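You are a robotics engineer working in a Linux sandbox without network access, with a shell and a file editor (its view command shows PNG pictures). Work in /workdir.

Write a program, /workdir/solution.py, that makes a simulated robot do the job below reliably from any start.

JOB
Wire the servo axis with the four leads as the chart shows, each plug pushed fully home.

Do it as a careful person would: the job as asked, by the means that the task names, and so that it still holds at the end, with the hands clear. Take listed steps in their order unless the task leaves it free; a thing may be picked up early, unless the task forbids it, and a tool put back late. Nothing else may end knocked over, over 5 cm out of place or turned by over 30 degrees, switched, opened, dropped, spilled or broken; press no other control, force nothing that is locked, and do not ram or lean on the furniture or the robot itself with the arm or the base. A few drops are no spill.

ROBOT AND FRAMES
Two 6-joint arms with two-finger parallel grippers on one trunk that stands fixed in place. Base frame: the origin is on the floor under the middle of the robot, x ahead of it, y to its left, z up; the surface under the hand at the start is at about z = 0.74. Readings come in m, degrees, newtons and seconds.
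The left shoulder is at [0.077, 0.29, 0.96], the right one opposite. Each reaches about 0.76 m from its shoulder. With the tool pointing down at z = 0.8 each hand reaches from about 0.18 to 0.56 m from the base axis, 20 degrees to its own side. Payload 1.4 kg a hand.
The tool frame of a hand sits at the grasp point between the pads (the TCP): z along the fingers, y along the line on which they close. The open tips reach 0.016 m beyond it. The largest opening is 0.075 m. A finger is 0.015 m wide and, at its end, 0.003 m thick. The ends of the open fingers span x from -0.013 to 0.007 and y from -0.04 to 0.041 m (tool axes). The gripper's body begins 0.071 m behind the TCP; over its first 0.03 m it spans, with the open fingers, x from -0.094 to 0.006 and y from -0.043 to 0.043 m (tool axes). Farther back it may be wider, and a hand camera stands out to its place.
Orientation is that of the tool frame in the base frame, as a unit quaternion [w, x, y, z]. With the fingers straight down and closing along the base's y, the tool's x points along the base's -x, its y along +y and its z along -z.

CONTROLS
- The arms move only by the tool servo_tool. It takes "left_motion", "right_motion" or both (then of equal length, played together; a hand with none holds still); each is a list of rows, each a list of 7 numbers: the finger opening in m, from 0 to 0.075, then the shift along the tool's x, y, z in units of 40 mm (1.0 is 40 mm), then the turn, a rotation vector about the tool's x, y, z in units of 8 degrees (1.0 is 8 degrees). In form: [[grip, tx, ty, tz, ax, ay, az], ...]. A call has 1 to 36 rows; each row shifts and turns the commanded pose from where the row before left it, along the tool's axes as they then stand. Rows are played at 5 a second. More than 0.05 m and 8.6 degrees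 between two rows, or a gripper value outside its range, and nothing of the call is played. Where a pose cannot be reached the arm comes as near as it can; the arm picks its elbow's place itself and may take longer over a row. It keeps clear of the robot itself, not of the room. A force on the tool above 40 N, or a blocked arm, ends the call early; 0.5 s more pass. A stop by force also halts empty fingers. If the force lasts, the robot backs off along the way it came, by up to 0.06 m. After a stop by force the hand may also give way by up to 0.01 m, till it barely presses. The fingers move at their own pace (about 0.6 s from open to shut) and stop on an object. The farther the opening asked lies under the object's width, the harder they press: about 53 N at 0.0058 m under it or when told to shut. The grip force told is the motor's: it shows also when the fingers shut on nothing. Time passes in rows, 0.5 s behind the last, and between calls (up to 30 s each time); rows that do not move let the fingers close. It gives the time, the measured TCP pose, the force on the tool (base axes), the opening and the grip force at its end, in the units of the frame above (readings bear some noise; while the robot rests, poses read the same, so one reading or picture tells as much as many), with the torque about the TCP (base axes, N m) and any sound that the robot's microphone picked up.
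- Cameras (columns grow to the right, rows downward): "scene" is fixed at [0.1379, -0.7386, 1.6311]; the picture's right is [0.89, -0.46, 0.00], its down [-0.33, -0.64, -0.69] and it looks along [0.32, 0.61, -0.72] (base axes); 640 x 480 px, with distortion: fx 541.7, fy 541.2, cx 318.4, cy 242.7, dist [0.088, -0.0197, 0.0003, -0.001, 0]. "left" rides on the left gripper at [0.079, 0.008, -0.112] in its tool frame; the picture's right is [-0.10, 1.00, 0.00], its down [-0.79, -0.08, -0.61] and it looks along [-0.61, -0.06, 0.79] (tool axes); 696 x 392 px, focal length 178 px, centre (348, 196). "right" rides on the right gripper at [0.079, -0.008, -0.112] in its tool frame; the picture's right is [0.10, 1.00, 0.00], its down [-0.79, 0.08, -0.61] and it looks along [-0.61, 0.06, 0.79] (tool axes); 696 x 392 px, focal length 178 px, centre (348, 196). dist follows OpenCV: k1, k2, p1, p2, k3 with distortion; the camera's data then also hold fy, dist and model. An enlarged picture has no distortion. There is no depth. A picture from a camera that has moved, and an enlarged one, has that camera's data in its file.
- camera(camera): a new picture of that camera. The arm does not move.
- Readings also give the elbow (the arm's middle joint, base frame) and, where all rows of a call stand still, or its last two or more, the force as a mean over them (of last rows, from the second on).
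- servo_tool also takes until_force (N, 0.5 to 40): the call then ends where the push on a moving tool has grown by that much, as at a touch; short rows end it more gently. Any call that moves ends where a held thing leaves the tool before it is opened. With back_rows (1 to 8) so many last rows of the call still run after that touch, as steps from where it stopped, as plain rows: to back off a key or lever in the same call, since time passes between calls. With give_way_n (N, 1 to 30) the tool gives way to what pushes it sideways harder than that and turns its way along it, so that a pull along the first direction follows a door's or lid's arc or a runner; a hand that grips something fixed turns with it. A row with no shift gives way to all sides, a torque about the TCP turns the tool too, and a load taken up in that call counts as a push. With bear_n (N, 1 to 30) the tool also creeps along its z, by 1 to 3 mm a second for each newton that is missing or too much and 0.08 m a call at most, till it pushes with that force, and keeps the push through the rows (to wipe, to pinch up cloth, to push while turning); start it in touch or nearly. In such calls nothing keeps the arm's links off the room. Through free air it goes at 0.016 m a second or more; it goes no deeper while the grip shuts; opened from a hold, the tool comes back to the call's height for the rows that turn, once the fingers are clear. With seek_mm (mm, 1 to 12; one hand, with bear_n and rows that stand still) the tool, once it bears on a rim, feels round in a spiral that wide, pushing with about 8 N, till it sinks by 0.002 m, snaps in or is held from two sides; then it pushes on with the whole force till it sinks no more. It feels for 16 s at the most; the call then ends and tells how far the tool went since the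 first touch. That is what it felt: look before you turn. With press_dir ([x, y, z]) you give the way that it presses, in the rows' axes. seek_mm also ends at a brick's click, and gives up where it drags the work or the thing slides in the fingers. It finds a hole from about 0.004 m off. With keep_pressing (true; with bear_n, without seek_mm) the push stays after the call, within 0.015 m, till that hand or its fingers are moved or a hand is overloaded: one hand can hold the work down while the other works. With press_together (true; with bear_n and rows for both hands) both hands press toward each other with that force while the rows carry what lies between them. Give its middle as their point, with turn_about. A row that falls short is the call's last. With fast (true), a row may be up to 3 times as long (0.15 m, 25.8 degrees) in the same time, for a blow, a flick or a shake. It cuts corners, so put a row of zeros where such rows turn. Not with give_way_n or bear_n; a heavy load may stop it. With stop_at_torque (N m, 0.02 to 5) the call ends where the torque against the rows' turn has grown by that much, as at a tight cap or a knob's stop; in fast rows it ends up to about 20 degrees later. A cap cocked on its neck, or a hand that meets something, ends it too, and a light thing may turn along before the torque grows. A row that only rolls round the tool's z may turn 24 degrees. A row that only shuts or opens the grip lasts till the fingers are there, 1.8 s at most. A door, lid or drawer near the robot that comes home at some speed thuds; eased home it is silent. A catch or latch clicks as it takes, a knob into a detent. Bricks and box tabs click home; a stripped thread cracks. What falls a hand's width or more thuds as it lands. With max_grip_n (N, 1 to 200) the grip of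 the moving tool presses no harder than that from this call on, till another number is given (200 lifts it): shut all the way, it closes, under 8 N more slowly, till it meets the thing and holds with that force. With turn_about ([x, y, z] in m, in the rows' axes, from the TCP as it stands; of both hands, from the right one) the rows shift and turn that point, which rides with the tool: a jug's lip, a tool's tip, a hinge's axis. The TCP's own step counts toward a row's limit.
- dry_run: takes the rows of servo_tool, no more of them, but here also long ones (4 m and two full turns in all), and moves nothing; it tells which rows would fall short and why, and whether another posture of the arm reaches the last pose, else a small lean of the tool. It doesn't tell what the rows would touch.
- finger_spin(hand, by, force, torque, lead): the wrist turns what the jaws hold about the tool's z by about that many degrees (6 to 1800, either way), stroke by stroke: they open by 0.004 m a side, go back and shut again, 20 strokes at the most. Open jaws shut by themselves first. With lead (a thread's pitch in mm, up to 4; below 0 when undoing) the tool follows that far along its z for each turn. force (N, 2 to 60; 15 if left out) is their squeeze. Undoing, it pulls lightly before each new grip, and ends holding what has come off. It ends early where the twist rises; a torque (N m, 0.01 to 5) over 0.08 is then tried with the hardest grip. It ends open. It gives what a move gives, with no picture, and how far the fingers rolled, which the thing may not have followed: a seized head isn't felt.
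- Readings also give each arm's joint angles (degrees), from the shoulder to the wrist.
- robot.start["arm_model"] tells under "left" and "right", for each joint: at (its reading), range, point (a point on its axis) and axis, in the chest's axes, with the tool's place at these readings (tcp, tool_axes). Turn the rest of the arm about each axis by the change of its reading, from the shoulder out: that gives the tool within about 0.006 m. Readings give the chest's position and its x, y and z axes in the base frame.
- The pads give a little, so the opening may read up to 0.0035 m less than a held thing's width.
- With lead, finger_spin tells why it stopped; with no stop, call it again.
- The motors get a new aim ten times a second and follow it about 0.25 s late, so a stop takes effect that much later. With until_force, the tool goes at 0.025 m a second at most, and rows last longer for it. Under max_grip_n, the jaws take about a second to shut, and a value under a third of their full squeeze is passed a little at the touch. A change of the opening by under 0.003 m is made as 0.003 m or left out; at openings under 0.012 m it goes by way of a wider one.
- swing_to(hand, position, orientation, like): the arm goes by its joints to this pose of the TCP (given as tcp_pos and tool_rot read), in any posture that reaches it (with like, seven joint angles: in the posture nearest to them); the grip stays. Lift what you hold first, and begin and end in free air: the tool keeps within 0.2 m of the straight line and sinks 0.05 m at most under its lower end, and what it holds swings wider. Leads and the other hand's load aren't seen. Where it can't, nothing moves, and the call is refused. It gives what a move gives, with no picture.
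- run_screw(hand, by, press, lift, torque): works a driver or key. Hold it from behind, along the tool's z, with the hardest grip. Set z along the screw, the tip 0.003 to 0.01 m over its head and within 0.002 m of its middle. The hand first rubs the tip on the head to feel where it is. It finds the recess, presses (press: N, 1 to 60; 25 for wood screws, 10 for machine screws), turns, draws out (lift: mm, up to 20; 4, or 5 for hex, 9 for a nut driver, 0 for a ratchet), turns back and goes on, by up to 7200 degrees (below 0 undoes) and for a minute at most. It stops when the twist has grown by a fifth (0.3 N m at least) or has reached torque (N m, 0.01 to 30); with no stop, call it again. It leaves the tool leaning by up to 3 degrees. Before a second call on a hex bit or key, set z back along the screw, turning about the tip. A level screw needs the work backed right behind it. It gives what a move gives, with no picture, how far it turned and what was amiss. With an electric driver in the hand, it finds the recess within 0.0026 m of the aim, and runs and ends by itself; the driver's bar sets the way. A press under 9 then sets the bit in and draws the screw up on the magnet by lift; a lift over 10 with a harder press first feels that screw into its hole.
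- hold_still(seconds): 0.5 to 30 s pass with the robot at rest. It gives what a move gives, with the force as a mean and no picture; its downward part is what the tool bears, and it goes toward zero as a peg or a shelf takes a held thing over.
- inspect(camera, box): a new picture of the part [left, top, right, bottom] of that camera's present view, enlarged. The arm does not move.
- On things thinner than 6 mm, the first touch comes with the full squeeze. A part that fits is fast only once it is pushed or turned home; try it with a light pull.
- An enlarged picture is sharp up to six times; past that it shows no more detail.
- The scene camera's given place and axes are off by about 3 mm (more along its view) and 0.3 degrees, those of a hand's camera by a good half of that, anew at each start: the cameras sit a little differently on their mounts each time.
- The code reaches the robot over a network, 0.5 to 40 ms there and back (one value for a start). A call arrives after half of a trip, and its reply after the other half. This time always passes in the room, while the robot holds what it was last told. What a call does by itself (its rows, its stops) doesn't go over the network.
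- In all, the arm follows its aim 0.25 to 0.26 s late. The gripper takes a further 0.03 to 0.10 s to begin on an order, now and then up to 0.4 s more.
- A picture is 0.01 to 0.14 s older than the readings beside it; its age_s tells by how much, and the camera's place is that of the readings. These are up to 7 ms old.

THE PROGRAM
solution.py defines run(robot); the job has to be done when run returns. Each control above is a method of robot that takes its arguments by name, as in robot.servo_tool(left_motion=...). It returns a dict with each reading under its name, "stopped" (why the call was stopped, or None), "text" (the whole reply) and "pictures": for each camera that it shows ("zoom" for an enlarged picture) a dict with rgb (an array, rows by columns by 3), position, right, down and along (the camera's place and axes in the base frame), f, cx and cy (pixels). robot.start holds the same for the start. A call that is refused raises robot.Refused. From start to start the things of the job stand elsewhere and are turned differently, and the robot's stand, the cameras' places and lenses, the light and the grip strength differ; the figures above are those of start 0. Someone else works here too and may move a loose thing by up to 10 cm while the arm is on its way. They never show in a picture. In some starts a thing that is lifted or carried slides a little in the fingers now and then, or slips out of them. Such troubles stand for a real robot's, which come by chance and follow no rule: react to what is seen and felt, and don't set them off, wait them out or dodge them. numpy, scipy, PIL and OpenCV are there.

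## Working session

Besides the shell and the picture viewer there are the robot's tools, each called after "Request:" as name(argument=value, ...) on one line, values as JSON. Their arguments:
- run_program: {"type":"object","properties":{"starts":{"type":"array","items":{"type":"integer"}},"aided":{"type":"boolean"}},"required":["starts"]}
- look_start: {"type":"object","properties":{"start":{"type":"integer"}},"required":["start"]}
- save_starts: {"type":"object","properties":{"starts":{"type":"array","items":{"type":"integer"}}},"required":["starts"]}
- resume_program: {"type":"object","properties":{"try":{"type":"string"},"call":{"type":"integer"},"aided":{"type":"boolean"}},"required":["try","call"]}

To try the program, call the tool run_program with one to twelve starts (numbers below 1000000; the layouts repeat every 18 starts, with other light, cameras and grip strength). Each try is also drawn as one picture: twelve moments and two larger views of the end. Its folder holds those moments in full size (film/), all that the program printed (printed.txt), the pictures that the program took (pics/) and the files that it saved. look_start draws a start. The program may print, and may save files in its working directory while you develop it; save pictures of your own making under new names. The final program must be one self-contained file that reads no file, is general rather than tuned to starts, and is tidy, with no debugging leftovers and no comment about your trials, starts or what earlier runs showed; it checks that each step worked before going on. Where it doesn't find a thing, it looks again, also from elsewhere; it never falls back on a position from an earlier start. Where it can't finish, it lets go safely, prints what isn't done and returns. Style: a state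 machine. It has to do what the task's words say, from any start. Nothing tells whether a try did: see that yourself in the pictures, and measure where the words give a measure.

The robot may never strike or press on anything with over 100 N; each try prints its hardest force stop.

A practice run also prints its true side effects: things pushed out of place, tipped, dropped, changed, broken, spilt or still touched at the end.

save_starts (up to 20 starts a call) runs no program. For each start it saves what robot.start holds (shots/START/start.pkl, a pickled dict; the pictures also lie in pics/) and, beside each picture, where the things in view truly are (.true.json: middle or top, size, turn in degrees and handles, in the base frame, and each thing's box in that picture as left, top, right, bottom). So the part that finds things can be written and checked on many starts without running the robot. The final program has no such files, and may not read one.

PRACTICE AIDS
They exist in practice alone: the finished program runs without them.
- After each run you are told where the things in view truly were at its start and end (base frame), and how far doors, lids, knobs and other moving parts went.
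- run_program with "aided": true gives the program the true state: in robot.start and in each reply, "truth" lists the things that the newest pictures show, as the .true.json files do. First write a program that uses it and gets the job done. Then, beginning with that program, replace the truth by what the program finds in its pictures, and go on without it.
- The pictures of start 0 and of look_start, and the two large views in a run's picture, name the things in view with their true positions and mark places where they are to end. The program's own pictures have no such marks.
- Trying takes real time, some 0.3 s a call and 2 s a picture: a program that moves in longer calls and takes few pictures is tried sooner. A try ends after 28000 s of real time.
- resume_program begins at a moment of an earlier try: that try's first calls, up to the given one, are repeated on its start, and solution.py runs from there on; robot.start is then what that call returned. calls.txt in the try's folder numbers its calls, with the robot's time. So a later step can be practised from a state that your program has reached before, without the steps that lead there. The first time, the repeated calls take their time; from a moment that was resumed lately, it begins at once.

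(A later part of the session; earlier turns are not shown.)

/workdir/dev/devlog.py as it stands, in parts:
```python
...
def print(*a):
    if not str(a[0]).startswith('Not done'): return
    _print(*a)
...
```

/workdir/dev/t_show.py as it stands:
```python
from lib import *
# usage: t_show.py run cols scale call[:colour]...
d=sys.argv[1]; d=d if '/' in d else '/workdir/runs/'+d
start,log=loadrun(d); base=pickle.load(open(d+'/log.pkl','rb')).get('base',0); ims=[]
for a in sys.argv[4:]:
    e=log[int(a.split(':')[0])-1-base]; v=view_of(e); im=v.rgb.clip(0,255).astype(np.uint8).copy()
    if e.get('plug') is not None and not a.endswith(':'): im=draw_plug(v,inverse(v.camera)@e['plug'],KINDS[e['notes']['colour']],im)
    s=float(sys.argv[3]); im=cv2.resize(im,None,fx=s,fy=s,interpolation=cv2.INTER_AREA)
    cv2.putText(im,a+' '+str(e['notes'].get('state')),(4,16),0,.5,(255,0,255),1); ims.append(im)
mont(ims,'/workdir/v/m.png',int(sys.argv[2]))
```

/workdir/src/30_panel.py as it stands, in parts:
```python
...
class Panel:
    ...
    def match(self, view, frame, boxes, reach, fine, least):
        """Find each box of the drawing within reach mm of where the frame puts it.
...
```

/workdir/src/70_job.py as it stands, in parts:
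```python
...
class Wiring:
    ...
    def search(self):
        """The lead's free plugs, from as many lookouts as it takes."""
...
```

Request:
run_program(starts=[0,10], aided=true)

```text
start 0: the program ran to its end; ended at 1194 s after 660 calls; force stops 0; side effects: none; picture: runs/025_start0/film.png
truly, at the start (base frame, m): red power lead middle [0.58, 0.233, 0.754]; green network lead middle [0.396, 0.279, 0.743]; green plug middle [0.375, 0.391, 0.747], turned -13.0 degrees; green plug middle [0.463, 0.371, 0.747], turned -13.0 degrees; yellow encoder lead middle [0.437, -0.272, 0.744]; yellow plug middle [0.4, -0.351, 0.747], turned 171.0 degrees; yellow plug middle [0.468, -0.384, 0.747], turned 171.0 degrees; orange motor lead middle [0.659, -0.407, 0.745]; orange plug middle [0.601, -0.471, 0.75], turned 143.0 degrees; orange plug middle [0.673, -0.525, 0.75], turned 143.0 degrees
truly, at the end (base frame, m): red power lead middle [0.411, 0.116, 0.78]; red plug middle [0.412, 0.16, 0.753], turned -30.0 degrees; red plug middle [0.464, 0.008, 0.785], turned -96.0 degrees; green network lead middle [0.366, 0.018, 0.767]; green plug middle [0.467, 0.072, 0.785], turned -90.0 degrees; green plug middle [0.467, -0.036, 0.785], turned -90.0 degrees; yellow encoder lead middle [0.387, -0.185, 0.766]; yellow plug middle [0.463, -0.225, 0.784], turned -90.0 degrees; yellow plug middle [0.463, -0.122, 0.785], turned -91.0 degrees; orange motor lead middle [0.376, -0.249, 0.774]; orange plug middle [0.464, -0.269, 0.785], turned -90.0 degrees; orange plug middle [0.464, -0.165, 0.785], turned -90.0 degrees
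Not done: the green lead was not seen home in drive IN.
Not done: the green lead was not seen home in controller NET.
Not done: the yellow lead was not seen home in drive ENC.
Not done: the yellow lead was not seen home in motor ENC.
Not done: the red lead was not seen home in drive 24 V.
Not done: the red lead was not seen home in supply OUT.
Not done: the orange lead was not seen home in drive MOTOR.
Not done: the orange lead was not seen home in motor MOTOR.
done 7 real 1311s setbacks 40 enter enter check check check check check check check check push push check check check enter push check check check check check check check check che

start 10: the program ran to its end; ended at 802 s after 445 calls; force stops 0; side effects: none; picture: runs/025_start10/film.png
truly, at the start (base frame, m): red power lead middle [0.5, 0.399, 0.744]; red plug middle [0.512, 0.51, 0.748], turned -30.0 degrees; red plug middle [0.59, 0.465, 0.748], turned -30.0 degrees; green network lead middle [0.317, 0.257, 0.743]; green plug middle [0.292, 0.367, 0.747], turned -10.0 degrees; green plug middle [0.38, 0.351, 0.747], turned -10.0 degrees; yellow encoder lead middle [0.416, -0.233, 0.743]; yellow plug middle [0.393, -0.342, 0.747], turned -168.0 degrees; yellow plug middle [0.481, -0.324, 0.747], turned -168.0 degrees; orange motor lead middle [0.54, -0.354, 0.745]; orange plug middle [0.515, -0.467, 0.75], turned -166.0 degrees; orange plug middle [0.603, -0.445, 0.75], turned -166.0 degrees
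truly, at the end (base frame, m): red power lead middle [0.373, 0.15, 0.772]; red plug middle [0.466, 0.242, 0.785], turned -90.0 degrees; red plug middle [0.466, 0.057, 0.785], turned -90.0 degrees; green network lead middle [0.366, 0.068, 0.768]; green plug middle [0.467, 0.122, 0.785], turned -90.0 degrees; green plug middle [0.467, 0.014, 0.785], turned -90.0 degrees; yellow encoder lead middle [0.365, -0.115, 0.77]; yellow plug middle [0.433, -0.17, 0.747], turned -75.0 degrees; yellow plug middle [0.463, -0.072, 0.785], turned -90.0 degrees; orange motor lead middle [0.362, -0.164, 0.774]; orange plug middle [0.463, -0.22, 0.785], turned -88.0 degrees; orange plug middle [0.463, -0.116, 0.785], turned -88.0 degrees
Not done: the green lead was not seen home in drive IN.
Not done: the green lead was not seen home in controller NET.
Not done: the yellow lead was not seen home in drive ENC.
Not done: the yellow lead was not seen home in motor ENC.
Not done: the red lead was not seen home in drive 24 V.
Not done: the red lead was not seen home in supply OUT.
Not done: the orange lead was not seen home in drive MOTOR.
Not done: the orange lead was not seen home in motor MOTOR.
done 8 real 766s setbacks 40 check check check check check check check check check check enter enter enter enter check align check check check check check check check check check
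```

```bash
cd /workdir; grep -v "^   sighting" runs/025_start10/trace.txt | cut -c1-170 | head -60
```

```text
SURVEY  call 0 t=0 real=0
   chart ('[696.2 129.9 740. ] [-12.5 -28.    0. ]', ['drive IN', 'controller NET'])
CHOOSE  call 34 t=70 real=42
FIND drive ENC call 34 t=70 real=42
   plug 37 [ 485.  -322.8  749.1] [-77.9   0.4  -1.5] true [(array([ 481., -324.,  747.]), -78.0, 90)]
   plug 38 [ 397.4 -341.5  749.7] [-77.8  -0.2   0.9] true [(array([ 393., -342.,  747.]), -78.0, 90)]
   grasp (42, 12, 0, False, 18) False  true [(array([ 393., -342.,  747.]), -78.0, 90), (array([ 481., -324.,  747.]), -78.0, 90)]
REACH drive ENC call 38 t=75 real=47
   plug 40 [ 484.8 -321.6  747.3] [-78.4   0.3  -0.8] true [(array([ 481., -324.,  747.]), -78.0, 90)]
GRIP drive ENC call 43 t=84 real=50
   held 46 True tip [-19.5   0.4  -0.8] tilt/yaw/lean [42.  0. -0.] w 0.0248 0.67
DRAW_OUT drive ENC call 46 t=86 real=53
CARRY_OVER drive ENC call 47 t=90 real=56
ALIGN drive ENC call 48 t=94 real=60
   held 49 True tip [-20.5   0.4  -0.7] tilt/yaw/lean [41. -0. -0.] w 0.0248 0.75
   mouth 50 [-24.2  -1.3   1.5] [-0.2  0.9 -0.2] F [ 0.7 -1.   0.4] true [429. -73. 786.] -1 90
ENTER drive ENC call 50 t=94 real=61
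   mouth 52 [ 1.   1.4 10.9] [ 0.5  0.2 -0.3] F [-5.9 -0.5  0.3] true [455. -71. 796.] 0 90
   mouth 54 [ 1.1 -0.5  0.3] [0.1 0.4 0.2] F [-6.3 -0.4 -1.2] true [456. -73. 785.] 0 90
   mouth 56 [ 1.  -0.7  0.3] [0.2 0.4 0.1] F [-5.3  0.1 -0.2] true [455. -73. 785.] 0 90
   mouth 58 [ 1.3  0.3 -0.1] [ 0.3  0.7 -0.3] F [-5.7 -0.1 -0.2] true [456. -72. 785.] 0 91
PUSH drive ENC call 58 t=110 real=75
   mouth 60 [ 4.2 -0.  -0. ] [0.1 0.4 0.3] F [-2.7  0.9 -1.8] true [459. -72. 785.] 0 91
      ! 61 None ['heard: snap']
   mouth 62 [ 8.8 -0.1  0.1] [-0.   0.7  0.1] F [-3.   0.9 -1.8] true [463. -72. 785.] 0 91
RELEASE drive ENC call 62 t=120 real=84
   after [ 367. -266.  747.] -57 90 [463. -72. 785.] 0 91
CHECK drive ENC call 65 t=126 real=87
   SETBACK the socket cannot be made out
CHECK drive ENC call 65 t=126 real=87
   SETBACK the socket cannot be made out
CHECK drive ENC call 65 t=126 real=87
   SETBACK the socket cannot be made out
CHECK drive ENC call 65 t=126 real=87
   SETBACK the socket cannot be made out
CHECK drive ENC call 65 t=126 real=87
   SETBACK the socket cannot be made out
CHOOSE drive ENC call 65 t=126 real=87
FIND motor ENC call 65 t=126 real=87
   plug 68 [ 370.1 -265.1  747. ] [-57.3   3.2  -0.9] true [(array([ 367., -266.,  747.]), -57.0, 90)]
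   grasp (42, 0, 0, False, 18) False  true [(array([ 367., -266.,  747.]), -57.0, 90), (array([463., -72., 785.]), 0.0, 91)]
REACH motor ENC call 68 t=130 real=91
   plug 70 [ 369.9 -264.9  746.6] [-56.3   0.2  -0.5] true [(array([ 367., -266.,  747.]), -57.0, 90)]
GRIP motor ENC call 74 t=140 real=95
   held 77 True tip [-22.5   0.2  -2. ] tilt/yaw/lean [42.  0. -0.] w 0.0252 0.68
DRAW_OUT motor ENC call 77 t=143 real=99
CARRY_OVER motor ENC call 77 t=143 real=99
ALIGN motor ENC call 78 t=147 real=103
   held 79 True tip [-22.5   0.2  -2.2] tilt/yaw/lean [42. -0. -0.] w 0.0248 0.74
   mouth 80 [-25.4   0.4   3.3] [ 0.3  0.3 -0.2] F [0.2 0.2 0. ] true [ 427. -175.  789.] 0 90
ENTER motor ENC call 80 t=147 real=105
   mouth 82 [ 2.3 -0.9 11.6] [ 0.3  0.5 -0.3] F [-7.3 -0.2  0.8] true [ 455. -176.  797.] 0 91
   mouth 84 [ 1.3  0.5 -0.1] [ 0.3  0.5 -0.1] F [-5.1 -0.6 -0.8] true [ 456. -175.  785.] 0 91
PUSH motor ENC call 84 t=156 real=114
   mouth 86 [3.9 0.4 0. ] [0.2 0.4 0. ] F [-1.8  1.1 -2.2] true [ 458. -175.  785.] 0 91
   mouth 88 [ 4.7  0.3 -0. ] [0.3 0.2 0. ] F [-4.6 -1.   0.1] true [ 459. -175.  785.] 0 90
      ! 89 None ['heard: snap']
   mouth 90 [ 9.  -0.1  0.8] [0.1 0.7 0. ] F [-0.9  1.2 -3.9] true [ 463. -175.  785.] 0 89
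RELEASE motor ENC call 90 t=172 real=127
   after [ 463. -175.  785.] 0 89 [463. -72. 785.] 0 91
```

```bash
cd /workdir; cat > dev/tr.sh <<'EOF'
#!/bin/bash
# compact trace: dev/tr.sh RUN [from-call] [to-call]
python3 - "$@" <<'PY'
import sys,re
a=int(sys.argv[2]) if len(sys.argv)>2 else 0; b=int(sys.argv[3]) if len(sys.argv)>3 else 1e9; c=0
for l in open(f'/workdir/runs/{sys.argv[1]}/trace.txt'):
    m=re.search(r' call (\d+) t=',l)
    if m: c=int(m.group(1))
    if not a<=c<=b or 'sighting' in l: continue
    l=re.sub(r' t=\d+ real=\d+','',l.rstrip()); l=re.sub(r'array|\(|\)|,','',l); l=re.sub(r'\. ',' ',l); l=re.sub(r'\.\]',']',l); l=re.sub(r' +',' ',l).replace('[ ','[').replace(' ]',']').replace('tilt/yaw/lean ','')
    print(l[:170])
PY
EOF
chmod +x dev/tr.sh
cat > dev/sm.py <<'EOF'
# one line per socket: states with peck/push counts and setbacks
import sys,re,glob
for d in sorted(sum((glob.glob(f'/workdir/runs/{a}*') for a in sys.argv[1:]),[])):
    print(d.split('/')[-1]); out=''; cur=None; st=None; n=0
    for l in open(d+'/trace.txt'):
        m=re.match(r'([A-Z_]+) (.*) call (\d+) t=',l)
        if m:
            if st in('ENTER','PUSH'): out+=str(n)
            st,n=m.group(1),0
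            if st in('CHOOSE','SURVEY','FINISH'): continue
            if m.group(2)!=cur and st!='CHECK': cur=m.group(2); out+=f'\n  {cur}@{m.group(3)}:'
            out+={'FIND':' F','REACH':'r','GRIP':'g','DRAW_OUT':'','CARRY_OVER':'','ALIGN':' a','ENTER':'E','PUSH':'P','RELEASE':' ok','CHECK':' c','LET_GO':'l','PUT_DOWN':'D','BACK_OFF':'b','DRAG':' DRAG','REGRIP':' REGRIP'}.get(st,st)
        elif l.startswith('   mouth'): n+=1
        elif l.startswith('   grasp') and ' tow ' in l: out+='t'
        elif l.startswith('   proud'): out+=l.split()[2]
        elif 'SETBACK' in l: out+='['+l.split('SETBACK')[1].strip().replace('the ','')[:28]+']'
        elif '      !' in l and 'snap' not in l: out+='<'+l.split(None,2)[2].strip()[:36]+'>'
        elif 'Traceback' in l: out+=' TRACEBACK'
    print(out.replace(' c[socket cannot be made out]','').lstrip('\n'))
EOF
python3 dev/sm.py 025
```

```text
025_start0
  drive ENC@34: Frg aE[nose did not go in]11b aE[panel is not where it was se]1b aDl Frg aE5P3 ok
  motor ENC@117: Frg aE3P5 ok
  drive MOTOR@148: FtrgDl Frg aE2P[plug did not snap home]5b aE6P[plug did not snap home]5b aDl Frg aE4P5 ok
  motor MOTOR@265: Frg aE[nose did not go in]11b aE10P<stopped in row 9 (right hand): the a>[plug did not snap home]5b aDl Frg aE2P2 ok<None ["right hand out of reach, appr>
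  drive IN@368: Frg aE3P3 ok
  controller NET@397: Frg aE2P3 ok
  drive 24 V@423: FtrgDl Frg aE[nose did not go in]11b aE4P2 ok
  supply OUT@503: Frg aE5P<stopped in row 8 (left hand): the ar><stopped in row 8 (left hand): the ar>[plug did not snap home]5b aE2P<stopped in row 8 (left hand): the ar><stopped in row 10 (left hand): the a><stopped in row 8 (left hand): the ar>[plug did not snap home]5b aDl F<stopped in row 1 (left hand): the he>rg aE[nose did not go in]11b aE[nose did not go in]11b aDl Frg[fingers did not close on plu]l
025_start10
  drive ENC@34: Frg aE4P2 ok
  motor ENC@65: Frg aE2P3 ok
  drive MOTOR@93: FtrgDl Frg aE[nose did not go in]11b aE[nose did not go in]11b aDl Frg aE[nose did not go in]11b aE[nose did not go in]11b aDl Frg aE7P3 ok
  motor MOTOR@282: Frg a[plug has slid in fingers]Dl Frg aE2P2 ok
  drive IN@325: Frg aE2P2 ok
  controller NET@349: Frg aE3P3 ok
  drive 24 V@376: FtrgDl Frg aE2P2 ok
  supply OUT@417: Frg aE2P3 ok
```

```bash
cd /workdir; dev/tr.sh 025_start10 93 282 | grep -v "^ plug\|^ grasp" | cut -c1-110 | head -100
```

```text
CHECK motor ENC call 93
 SETBACK the socket cannot be made out
CHECK motor ENC call 93
 SETBACK the socket cannot be made out
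CHECK motor ENC call 93
 SETBACK the socket cannot be made out
CHECK motor ENC call 93
 SETBACK the socket cannot be made out
CHECK motor ENC call 93
 SETBACK the socket cannot be made out
CHOOSE motor ENC call 93
FIND drive MOTOR call 93
REACH drive MOTOR call 97
GRIP drive MOTOR call 100
 held 103 True tip [-18.5 0.4 -3.2] [46 -0 -0] w 0.0185 0.6
PUT_DOWN drive MOTOR call 103
 held 104 True tip [-18.6 0.4 -3.4] [45 -0 -0] w 0.0185 0.6
LET_GO drive MOTOR call 106
FIND drive MOTOR call 108
REACH drive MOTOR call 112
GRIP drive MOTOR call 115
 held 118 True tip [-20.5 0.2 -3] [46 -0 -0] w 0.0185 0.57
DRAW_OUT drive MOTOR call 118
CARRY_OVER drive MOTOR call 119
ALIGN drive MOTOR call 120
 held 121 True tip [-20.5 -0.8 -0.3] [41 -0 -0] w 0.0182 0.51
 mouth 122 [-23.3 -0.3 3.7] [0.1 5.2 -0.2] F [-1 -0.7 1.4] true [430 -118 789] -5 101
ENTER drive MOTOR call 122
 mouth 124 [-1.5 -1.8 8.4] [0.5 -0.6 -0.7] F [-6.1 0 -0.6] true [452 -119 796] -5 96
 mouth 126 [0.3 -0.2 -0.8] [0.6 -0.6 -0.5] F [-8.4 -0.9 -0.3] true [452 -118 787] -5 96
 mouth 128 [0.3 0.2 0.7] [0.7 -0.2 -0.6] F [-7.1 -0.1 -0.6] true [452 -117 788] -5 96
 mouth 130 [0.3 -1.1 0.3] [0.4 -0.3 -0.3] F [-7.1 -0.3 -0.3] true [452 -119 788] -5 96
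 mouth 132 [0.5 0.5 -0.4] [0.6 -0.2 -0.6] F [-8.5 -0.1 0] true [452 -117 787] -5 96
 mouth 134 [0.2 -0.6 1.9] [0.7 -0.4 -0.6] F [-7.3 -0.7 -0.5] true [452 -118 790] -4 96
 mouth 136 [0.3 -0.4 -0] [0.6 -0.3 -0.4] F [-6.9 0.3 -0.3] true [452 -118 788] -5 96
 mouth 138 [0.3 -0.9 -2.3] [0.6 -0.2 -0.4] F [-7.2 -0.9 -0.3] true [452 -118 785] -4 96
 mouth 140 [0.5 0.6 -0.9] [0.7 -0.5 -0.4] F [-5.7 0.5 0.7] true [452 -117 787] -4 96
 mouth 142 [0.2 -0 1.5] [0.8 -0.1 -0.6] F [-7.5 -1 0.4] true [452 -118 789] -4 96
 mouth 144 [0.3 -0.3 -1.3] [0.6 -0.3 -0.5] F [-8.2 0.1 -0.4] true [452 -118 786] -4 96
 SETBACK the nose did not go in
BACK_OFF drive MOTOR call 144
ALIGN drive MOTOR call 146
 held 147 True tip [-22.1 -0.8 0.3] [41 -0 -0] w 0.0178 0.52
 mouth 148 [-21.6 -7.3 -1.4] [-0.1 0.1 -0.6] F [0.9 -1 -0.9] true [430 -124 786] -5 96
ENTER drive MOTOR call 148
 mouth 150 [0.1 -2.9 10.7] [0.5 0.5 -0.4] F [-6.7 -1.3 -0.3] true [452 -120 798] -4 97
 mouth 152 [0.2 -0.6 0.8] [0.5 0.5 -0.4] F [-7.4 -0.1 1] true [452 -118 788] -4 97
 mouth 154 [0.3 -0.2 -0.8] [0.5 0.6 -0.3] F [-6 -0.7 -0.1] true [452 -118 787] -4 97
 mouth 156 [0.3 -0.1 0] [0.6 0.5 -0.6] F [-6.5 0.2 0.8] true [452 -118 788] -4 97
 mouth 158 [0.3 0.6 1] [0.5 0.8 -0.4] F [-7.7 -1.2 0] true [452 -117 788] -4 97
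 mouth 160 [0.3 -0.2 -0.3] [0.4 0.7 -0.3] F [-7 -0.7 -0.4] true [452 -118 787] -4 97
 mouth 162 [0.3 -0.3 -2] [0.4 0.7 -0.4] F [-7.1 0 1.1] true [452 -118 785] -4 97
 mouth 164 [0.1 0.3 3.2] [0.5 0.9 -0.3] F [-7.1 -0.2 -0.8] true [452 -117 791] -4 97
 mouth 166 [0.5 0.8 -0.9] [0.4 0.7 -0.5] F [-5.6 0.2 0] true [452 -117 786] -4 97
 mouth 168 [0.2 -0.9 1.3] [0.4 0.8 -0.4] F [-7 -0.1 0.3] true [452 -118 789] -4 97
 mouth 170 [0.2 -0.4 1.8] [0.6 0.8 -0.5] F [-5.7 0 0.2] true [452 -118 789] -4 97
 SETBACK the nose did not go in
BACK_OFF drive MOTOR call 170
ALIGN drive MOTOR call 172
 held 173 True tip [-23 -0.6 0.4] [40 0 -0] w 0.0178 0.55
PUT_DOWN drive MOTOR call 173
 held 174 True tip [-23 -0.6 0.4] [40 0 -0] w 0.0178 0.55
LET_GO drive MOTOR call 176
FIND drive MOTOR call 178
REACH drive MOTOR call 181
GRIP drive MOTOR call 185
 held 188 True tip [-19.5 0 0.6] [46 -0 0] w 0.0182 0.32
DRAW_OUT drive MOTOR call 188
CARRY_OVER drive MOTOR call 188
ALIGN drive MOTOR call 189
 held 190 True tip [-19.5 0 0.6] [46 -0 0] w 0.0178 0.38
 mouth 191 [-24.1 -7.2 2.9] [0.1 0.6 -0.4] F [-0.1 0.5 1] true [429 -121 788] 11 93
ENTER drive MOTOR call 191
 mouth 193 [-1.8 -6.6 7.6] [0.6 -0.2 -0.8] F [-7.6 0.1 0.5] true [451 -120 793] 12 92
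 mouth 195 [0.8 -0.3 0.5] [0.5 -0.1 -0.9] F [-6.1 -0.7 -0.3] true [452 -114 786] 11 93
 mouth 197 [0.9 -0.5 -0.2] [0.6 0.1 -1] F [-6.8 -0.1 -0.1] true [452 -114 785] 11 93
 mouth 199 [0.8 -0.3 -0.2] [0.6 0.1 -1.1] F [-8.1 -0.8 0.8] true [452 -114 785] 11 93
 mouth 201 [0.6 -0.4 -1.5] [0.6 -0.3 -1.2] F [-6.8 -0.9 -0.8] true [452 -114 784] 11 92
 mouth 203 [0.4 1.2 2.1] [0.7 0.2 -1.1] F [-7.3 0.2 0] true [452 -113 787] 11 93
 mouth 205 [0.8 -0.2 0] [0.6 0 -1.2] F [-7.7 0.1 -1.2] true [452 -114 785] 11 93
 mouth 207 [0.8 -0.4 -0.1] [0.6 -0.2 -1.2] F [-7 -0.8 0.2] true [452 -114 785] 11 92
 mouth 209 [0.2 0 2.8] [0.6 -0.1 -1] F [-7.8 -0.8 0.7] true [452 -114 788] 11 93
 mouth 211 [1 -1.1 -0.3] [0.5 -0 -1.4] F [-8.1 -0.4 0.2] true [453 -115 785] 11 93
 mouth 213 [0.2 0.9 -3.2] [0.8 -0.4 -1.3] F [-9 -1.5 1.3] true [452 -113 782] 11 92
 SETBACK the nose did not go in
BACK_OFF drive MOTOR call 213
ALIGN drive MOTOR call 215
 held 216 True tip [-21.3 -0.1 1] [46 -0 0] w 0.0178 0.34
 mouth 217 [-22 -9.8 -0.4] [-0.1 0.1 -0.6] F [0.6 -0.3 -1] true [430 -123 785] 10 93
ENTER drive MOTOR call 217
 mouth 219 [-0.2 -6.2 8.8] [0.8 0.2 -0.7] F [-7.5 -0.4 -0.8] true [451 -120 794] 11 93
 mouth 221 [0.7 -1.6 1.2] [0.6 0.2 -0.9] F [-6.3 -0.7 -1.6] true [452 -115 786] 10 93
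 mouth 223 [0.8 -0.1 0.8] [0.6 0.3 -0.9] F [-4.5 0.2 -0.7] true [452 -114 786] 10 93
 mouth 225 [1.1 -1.1 -0.2] [0.4 0.3 -1.1] F [-7 -0.7 -1.8] true [453 -115 785] 10 93
 mouth 227 [1 -0.7 -0.2] [0.4 0.4 -1.2] F [-8.8 -0.6 1.7] true [453 -115 785] 10 93
 mouth 229 [0.5 0.9 -0.9] [0.7 0 -1] F [-8.3 -0.7 2.5] true [452 -113 784] 10 93
 mouth 231 [1.1 -1.2 -0.4] [0.6 0.3 -1.3] F [-6.4 -0.3 -0.1] true [453 -115 785] 10 93
 mouth 233 [0.5 1.7 0] [0.8 0.2 -1.1] F [-6.9 -0.8 0.2] true [452 -112 785] 10 93
 mouth 235 [1 -0.5 -0.1] [0.9 0.3 -1.2] F [-8.4 -1.6 -1.6] true [453 -115 785] 10 93
 mouth 237 [1.2 -1.5 -0.6] [0.7 0.4 -1.2] F [-7.1 -0.1 0.5] true [453 -116 784] 10 93
```

```bash
cd /workdir/dev; python3 t_show.py 025_start10 3 0.75 118 121 190 114 184 121:
```

```text
Traceback (most recent call last):
  File "/workdir/dev/t_show.py", line 6, in <module>
    e=log[int(a.split(':')[0])-1-base]; v=view_of(e); im=v.rgb.clip(0,255).astype(np.uint8).copy()
                                          ~~~~~~~^^^
  File "/workdir/dev/lib.py", line 40, in view_of
    v=View(e['pic'],e.get('balance',np.ones(3)))
           ~^^^^^^^
KeyError: 'pic'
```

View /workdir/v/m.png

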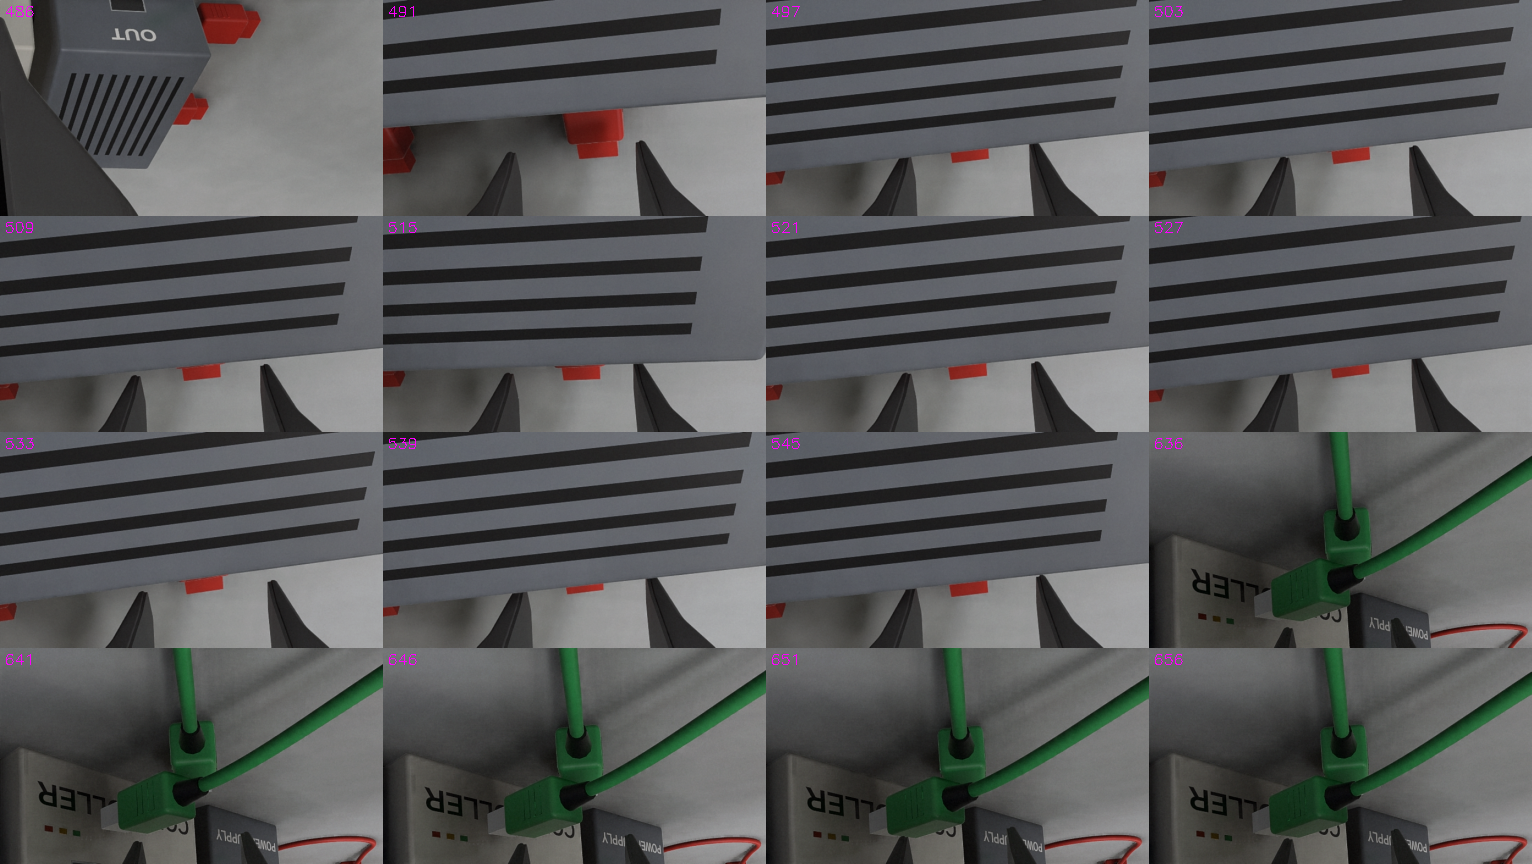

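```bash
cd /workdir/dev; python3 t_show.py 025_start10 2 1 118 121 190 121: && dev=1; cd ..; dev/tr.sh 025_start10 240 325 | grep -v "^ plug\|^ grasp\|CHECK\|cannot be" | cut -c1-110 | head -60
```

```text
ALIGN drive MOTOR call 241
 held 242 True tip [-21.5 -0.1 1.1] [46 -0 0] w 0.0178 0.36
PUT_DOWN drive MOTOR call 242
 held 243 True tip [-21.5 -0.1 1.1] [46 -0 0] w 0.0178 0.36
LET_GO drive MOTOR call 245
FIND drive MOTOR call 247
REACH drive MOTOR call 250
GRIP drive MOTOR call 253
 held 256 True tip [-18.5 0.4 -2] [47 -0 -0] w 0.0185 0.5
DRAW_OUT drive MOTOR call 256
CARRY_OVER drive MOTOR call 256
ALIGN drive MOTOR call 257
 held 258 True tip [-18.5 0.2 -2] [47 -0 -0] w 0.0185 0.59
 mouth 259 [-23.4 -13.9 1.6] [0 0.1 -1.3] F [-0.1 -0.1 1.3] true [430 -129 786] -1 91
ENTER drive MOTOR call 259
 mouth 261 [-1.4 -17.7 5] [-0.1 -0.3 -2.4] F [-5.3 -0.7 -0.9] true [452 -133 790] -1 90
 mouth 263 [-0.1 -11.3 -1.9] [-1.2 -0.4 -4.1] F [-4.9 -2 -0.8] true [452 -126 783] -2 90
 mouth 265 [-0.2 -9 -1.6] [-1.6 -0.7 -4.8] F [-6.9 -4.2 -1.4] true [452 -124 784] -2 90
 mouth 267 [-0.1 -5.9 -1.3] [-2 -0.5 -4.8] F [-6.6 -2.7 -0.3] true [452 -121 784] -2 90
 mouth 269 [0 -3.5 -0.4] [-2 -0.4 -5.1] F [-7 -4.2 0.2] true [452 -118 785] -2 90
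 mouth 271 [0.2 -1.4 -0.6] [-2.2 -0.6 -5.2] F [-7.3 -3.5 -1.2] true [452 -116 785] -3 90
 mouth 273 [2 0.6 -0.2] [-2.1 -0.2 -5] F [-5.1 -3.3 -0.3] true [454 -114 785] -3 90
PUSH drive MOTOR call 273
 mouth 275 [6.6 0.6 -0] [1.5 1.1 0.7] F [-2.4 2.8 -5.2] true [459 -115 784] 1 91
 mouth 277 [7.5 0.6 0.1] [1.8 0.5 0.8] F [-2.8 2.5 -4.2] true [460 -116 785] 1 91
 ! 278 None ['heard: pop snap']
 mouth 279 [11.7 0.5 2.1] [1.5 0.7 1.3] F [-5.4 2.3 -0.7] true [464 -116 786] 2 87
RELEASE drive MOTOR call 279
 after [393 -249 750] -32 90 [463 -116 785] 2 89
CHOOSE drive MOTOR call 282
FIND motor MOTOR call 282
REACH motor MOTOR call 285
GRIP motor MOTOR call 289
 held 292 True tip [-22.6 -0 -0.1] [35 0 -0] w 0.0178 0.64
DRAW_OUT motor MOTOR call 292
CARRY_OVER motor MOTOR call 292
ALIGN motor MOTOR call 293
 held 294 True tip [-21.6 -0 -0.5] [35 -0 -0] w 0.0178 0.6
 SETBACK the plug has slid in the fingers
PUT_DOWN motor MOTOR call 294
 held 295 True tip [-21.6 -0 -0.5] [35 -0 -0] w 0.0178 0.61
LET_GO motor MOTOR call 297
FIND motor MOTOR call 299
REACH motor MOTOR call 302
GRIP motor MOTOR call 307
 held 310 True tip [-18.5 0.4 -3] [46 -0 -0] w 0.0182 0.62
DRAW_OUT motor MOTOR call 310
CARRY_OVER motor MOTOR call 310
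ALIGN motor MOTOR call 311
 held 312 True tip [-17.5 0.4 -3] [46 -0 -0] w 0.0182 0.63
 mouth 313 [-19.5 -8.2 4.4] [0.7 1.1 -0.3] F [-0.6 0.6 -0.2] true [434 -227 788] 1 91
ENTER motor MOTOR call 313
 mouth 315 [-2 -9.6 5.4] [0.6 -0.8 -0.7] F [-9.3 -0.7 1.6] true [452 -229 790] 0 89
 mouth 317 [2.2 -0 0.3] [0.6 -0.3 -0.6] F [-4.4 -0.3 -2.7] true [454 -219 785] 1 90
PUSH motor MOTOR call 317
 mouth 319 [6.7 -0 0.5] [1.6 0.7 0.7] F [0.9 1.7 -4.3] true [459 -220 785] 2 90
 ! 320 None ['heard: snap']
 mouth 321 [10.6 0.1 1] [1.7 0.9 1] F [-4.5 0.9 -2.3] true [463 -220 785] 2 89
RELEASE motor MOTOR call 321
 after [463 -220 785] 2 89 [463 -116 785] 2 89
```

View /workdir/v/m.png

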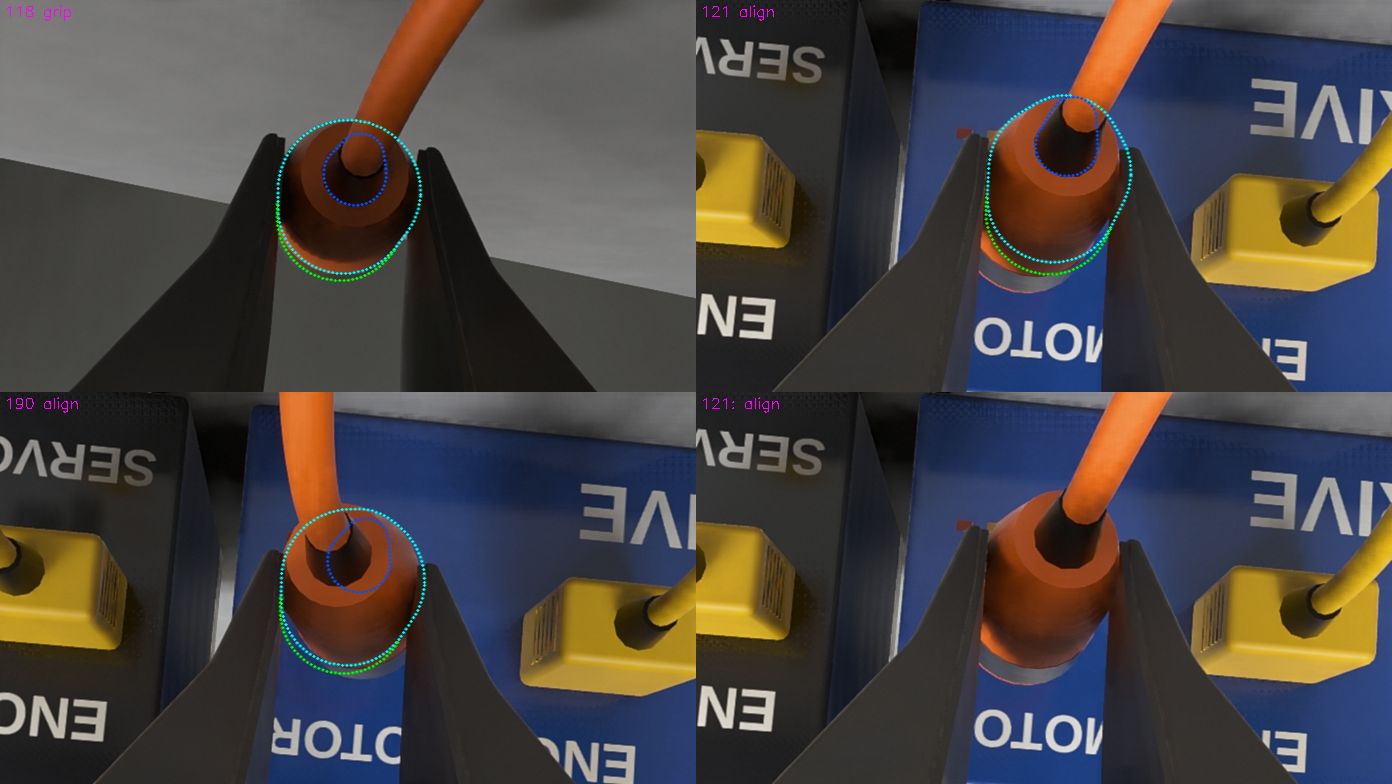

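```bash
cd /workdir/dev; python3 t_show.py 025_start10 3 0.72 180: 249: 252: 259: 273: 284: ; ls ../runs/025_start10/film
```

```text
00_0s.png
01_28s.png
02_75s.png
03_106s.png
04_137s.png
05_197s.png
06_248s.png
07_351s.png
08_436s.png
09_540s.png
10_748s.png
11_802s.png
```

View /workdir/v/m.png

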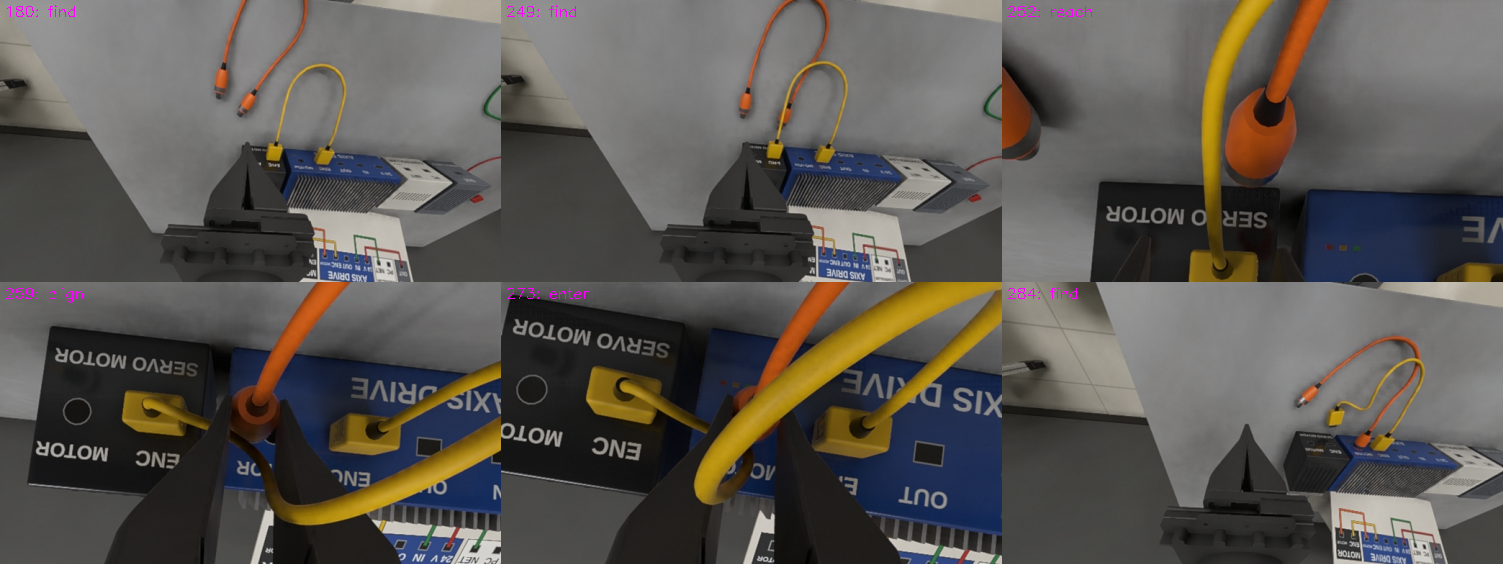

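```bash
cd /workdir; dev/tr.sh 025_start0 34 367 | grep -v "^ plug\|^ grasp\|CHECK\|cannot be\|^DRAW\|^CARRY\|^REACH\|^FIND\|^LET\|^BACK" | sed 's/ mouth//; s/true//' | cut -c1-100 | awk '/^ [0-9]/{n++; if(n>4) next} /^[A-Z]/{n=0} {print}' | head -120
```

```text
CHOOSE call 34
GRIP drive ENC call 42
 held 45 True tip [-20.5 1 2.1] [43 -0 -0] w 0.0255 0.4
ALIGN drive ENC call 47
 held 48 True tip [-19.5 0.8 1.1] [40 -0 -0] w 0.0255 0.48
 49 [-25.2 0.4 4.2] [-0.3 2.8 -0.1] F [0.8 0.1 0.8]  [435 -124 787] -8 93
ENTER drive ENC call 49
 51 [-5.4 1.3 3.1] [0.7 -1.5 -0.4] F [-9.1 -0.7 1.2]  [455 -123 786] -6 88
 53 [-0.1 0.5 1.5] [0.7 -1.5 -0.6] F [-7.8 -0.1 -0.5]  [455 -124 786] -6 88
 55 [-0.1 1 1.4] [0.7 -1.4 -0.4] F [-7.4 0 0]  [455 -124 786] -6 88
 57 [-0.1 1.3 1.4] [0.8 -1.4 -0.5] F [-7.7 0.2 0]  [455 -124 786] -6 88
 SETBACK the nose did not go in
ALIGN drive ENC call 73
 held 74 True tip [-18.9 0.8 0.7] [39 -0 -0] w 0.0255 0.45
 75 [-28.9 -0.9 2.9] [-0.5 0.8 -0.5] F [2.4 1.9 -1]  [432 -125 786] -7 91
ENTER drive ENC call 75
 77 [-7.4 2.4 9.3] [1 -1.5 -1.2] F [-8.6 -0.6 1.7]  [454 -122 792] -6 89
 SETBACK the panel is not where it was seen
ALIGN drive ENC call 79
 held 80 True tip [-15.9 1.2 -0.5] [39 -0 -0] w 0.0253 0.45
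PUT_DOWN drive ENC call 80
 held 81 True tip [-14.9 1.2 -0.9] [39 -0 -0] w 0.0253 0.46
GRIP drive ENC call 92
 held 95 True tip [-20.5 0.4 -0.7] [46 -0 -0] w 0.0249 0.67
ALIGN drive ENC call 96
 held 97 True tip [-20.5 0.4 -0.9] [46 -0 -0] w 0.0249 0.7
 98 [-22.9 0.6 4.8] [-0.3 0.2 0] F [0.4 0.9 0.2]  [431 -121 789] 0 90
ENTER drive ENC call 98
 100 [0.2 2.3 12.4] [0.6 -0.1 -0.3] F [-8.9 -0.2 2.4]  [455 -120 797] 1 90
 102 [0 -0.9 -2.2] [0.4 -0.7 -0.6] F [-4 -0.7 -0.8]  [454 -123 783] 1 90
 104 [1.3 0.4 0.4] [0.4 -0.2 -0.2] F [-6.3 -0.9 -1.1]  [456 -122 785] 1 90
 106 [1.3 -0.5 0.3] [0.2 -0 -0.4] F [-6.1 0 -0.2]  [456 -123 785] 0 90
PUSH drive ENC call 108
 110 [3.4 -0.3 0.4] [-0.1 0.1 -0.5] F [-3.2 1.1 -4.1]  [458 -122 785] 0 90
 112 [4.8 -0.1 0.5] [-0.2 0.1 -0.5] F [-1.1 1.2 -4]  [459 -122 785] 0 90
 ! 113 None ['heard: snap']
 114 [9 -0.4 0.6] [-0.3 0.4 -0.3] F [-0.3 1.5 -4]  [464 -122 785] 0 90
RELEASE drive ENC call 114
 after [371 -285 747] -59 90 [463 -122 785] 0 89
CHOOSE drive ENC call 117
GRIP motor ENC call 123
 held 126 True tip [-21.5 0.4 -0.3] [46 -0 -0] w 0.0249 0.71
ALIGN motor ENC call 127
 held 128 True tip [-20.5 0.4 -0.7] [46 -0 -0] w 0.0249 0.67
 129 [-25 3.4 7.1] [-0.1 0.2 -0.3] F [-0.3 -0.1 0.3]  [429 -222 792] 0 90
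ENTER motor ENC call 129
 131 [0.4 2.6 11.9] [0.4 -0.8 -0.4] F [-8.5 -0.8 2.3]  [455 -223 797] 0 89
 133 [1.1 0.6 0.6] [0.4 -0.5 -0.5] F [-5.3 1 -0.1]  [456 -225 785] 0 89
 135 [1.4 0.3 0.5] [0.4 -0.2 -0.4] F [-6 -0.2 0.6]  [456 -225 785] 0 89
PUSH motor ENC call 135
 137 [3.5 0.1 0.6] [-0.1 -0.2 -0.8] F [0.2 0.2 -4.5]  [458 -225 785] 0 89
 139 [4.1 0.1 0.6] [-0.2 -0.6 -1.2] F [-1.6 0.1 -3.1]  [459 -225 785] 0 89
 141 [5 0 0.7] [-0.3 -0.7 -1] F [-1.7 0.7 -2.6]  [459 -225 785] 0 89
 143 [6.9 0.1 0.8] [-0.2 -0.5 -0.8] F [-1.4 -0.1 -4.5]  [461 -225 785] 0 89
 ! 144 None ['heard: snap']
RELEASE motor ENC call 145
 after [463 -225 785] 0 88 [463 -122 785] 0 90
CHOOSE motor ENC call 148
GRIP drive MOTOR call 160
 held 163 True tip [-19.2 0.4 -4.9] [-7 0 -0] w 0.0184 0.6
PUT_DOWN drive MOTOR call 163
 held 164 True tip [-19.3 0.4 -5.4] [-8 0 -0] w 0.0184 0.67
GRIP drive MOTOR call 177
 held 180 True tip [-20.5 0.4 -3.6] [46 -0 -0] w 0.0184 0.59
ALIGN drive MOTOR call 181
 held 182 True tip [-21.6 0.4 -3.5] [45 -0 -0] w 0.0184 0.59
 183 [-21.9 3.7 6] [-0 0.8 -0.2] F [0.3 0 -0.1]  [430 -161 790] -1 90
ENTER drive MOTOR call 183
 185 [-0 3.9 12.6] [0.6 -0.5 -0.7] F [-6.7 -1.2 1.6]  [452 -161 797] 0 89
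 187 [2.7 0.3 0.8] [0.5 0 -0.5] F [-4.7 -0.1 -0.5]  [455 -165 785] 0 89
PUSH drive MOTOR call 187
 189 [6 0.4 2.3] [-0.3 0.3 -0.8] F [-4.2 -1.1 -3]  [458 -165 786] -1 87
 191 [6.6 0.5 2.3] [0.1 -0.6 -1.2] F [-5.6 1.1 1.2]  [458 -165 787] -1 85
 193 [6.8 0.5 2.5] [0.1 -0.5 -1] F [-4.3 0.2 -1.6]  [459 -165 787] -1 85
 195 [7.2 0.5 2.5] [0 -0.4 -1.2] F [-5.8 0.2 -0.8]  [459 -165 787] -1 85
 SETBACK the plug did not snap home
ALIGN drive MOTOR call 199
 held 200 True tip [-20.4 0.2 -3.4] [47 -0 -0] w 0.0184 0.56
 201 [-27.7 -3.2 -4.5] [-0.4 -3.3 -1.4] F [0.9 -0.9 -1.6]  [425 -168 781] -1 86
ENTER drive MOTOR call 201
 203 [-1 -3.2 11.4] [-0.2 -0.7 -2.2] F [-7.3 -0.3 0.7]  [452 -168 796] -1 89
 205 [0.1 -3.4 -1.7] [-0.7 -0.9 -2.7] F [-7 -1.5 0.3]  [452 -169 784] -2 89
 207 [0.2 -1.4 0.2] [-1 -0.6 -2.6] F [-6.8 -0.9 1.1]  [452 -166 785] -2 89
 209 [1 0.1 1.1] [-0.8 -0.5 -2.3] F [-7.2 -1.4 -0.4]  [453 -165 786] -2 89
PUSH drive MOTOR call 213
 215 [6.2 0.8 1.1] [-0.2 -0 -1.3] F [-1.4 0 -3.5]  [458 -165 786] -1 88
 217 [7.1 0.8 1.4] [0.1 -0.6 -1.8] F [-4.8 -1.1 -3.4]  [459 -165 786] -1 87
 219 [7.6 0.8 1.5] [0.2 -0.6 -1.4] F [-5.2 -1 1.8]  [460 -165 786] -1 87
 221 [7.9 0.8 1.6] [0.2 -0.7 -1.9] F [-8.4 -1.2 2.7]  [460 -165 786] -1 86
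 SETBACK the plug did not snap home
ALIGN drive MOTOR call 225
 held 226 True tip [-19.3 0.4 -3.6] [49 -0 -0] w 0.0184 0.56
PUT_DOWN drive MOTOR call 226
 held 227 True tip [-19.3 0.4 -3.6] [49 -0 -0] w 0.0184 0.57
GRIP drive MOTOR call 238
 held 241 True tip [-19.5 0.4 -4.6] [46 -0 -0] w 0.0184 0.62
ALIGN drive MOTOR call 242
 held 243 True tip [-18.5 0.4 -4.8] [46 -0 -0] w 0.0184 0.59
 244 [-28.8 4.4 3] [-0.2 -0.6 -0.9] F [-1.1 -0.8 -1.5]  [426 -161 788] 0 89
ENTER drive MOTOR call 244
 246 [-2.5 5.6 9.8] [0.9 -1.2 -0.9] F [-8.8 0.4 0.1]  [452 -160 795] 1 89
 248 [0 2.9 2.3] [1 -0.9 -0.6] F [-7.6 -0.3 -0.1]  [452 -163 788] 1 89
 250 [0.2 2 0.7] [1.4 -1.1 -0.5] F [-8.1 -0.5 1.9]  [452 -164 786] 1 89
 252 [2.7 0.1 0.2] [0.9 -0.5 -0.3] F [-6 0.4 -1.8]  [455 -165 785] 1 89
PUSH drive MOTOR call 252
 254 [6.8 0.1 1.1] [-0.6 -0.1 -1.3] F [-0.9 0.7 -2.3]  [459 -165 786] -1 88
 256 [7.9 0.1 1.1] [-0.5 -0.5 -1.6] F [-4.1 -1.1 -3.4]  [460 -165 786] -1 87
 258 [8.1 0.2 1.3] [-0.4 -0.7 -1.8] F [-3.3 -0.5 -1.4]  [460 -165 786] 0 87
 260 [8.4 0.2 1.5] [-0.2 -0.8 -1.7] F [-1.5 0.6 -3.6]  [460 -165 786] 0 86
 ! 261 None ['heard: snap']
RELEASE drive MOTOR call 262
 after [360 -337 750] -74 90 [464 -165 786] -1 88
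CHOOSE drive MOTOR call 265
GRIP motor MOTOR call 274
 held 277 True tip [-21.6 -0.8 -4.4] [41 -0 -0] w 0.0184 0.51
ALIGN motor MOTOR call 278
 held 279 True tip [-22.5 -1 -3.9] [42 -0 -0] w 0.0184 0.47
 280 [-21.9 6.5 6.4] [-0.1 -1 -0.3] F [0.9 0.2 0.4]  [429 -265 792] -5 89
ENTER motor MOTOR call 280
 282 [1.4 6.9 15.1] [0.4 -0.5 -0.6] F [-5.1 -0.7 -0.1]  [452 -264 800] -5 89
```

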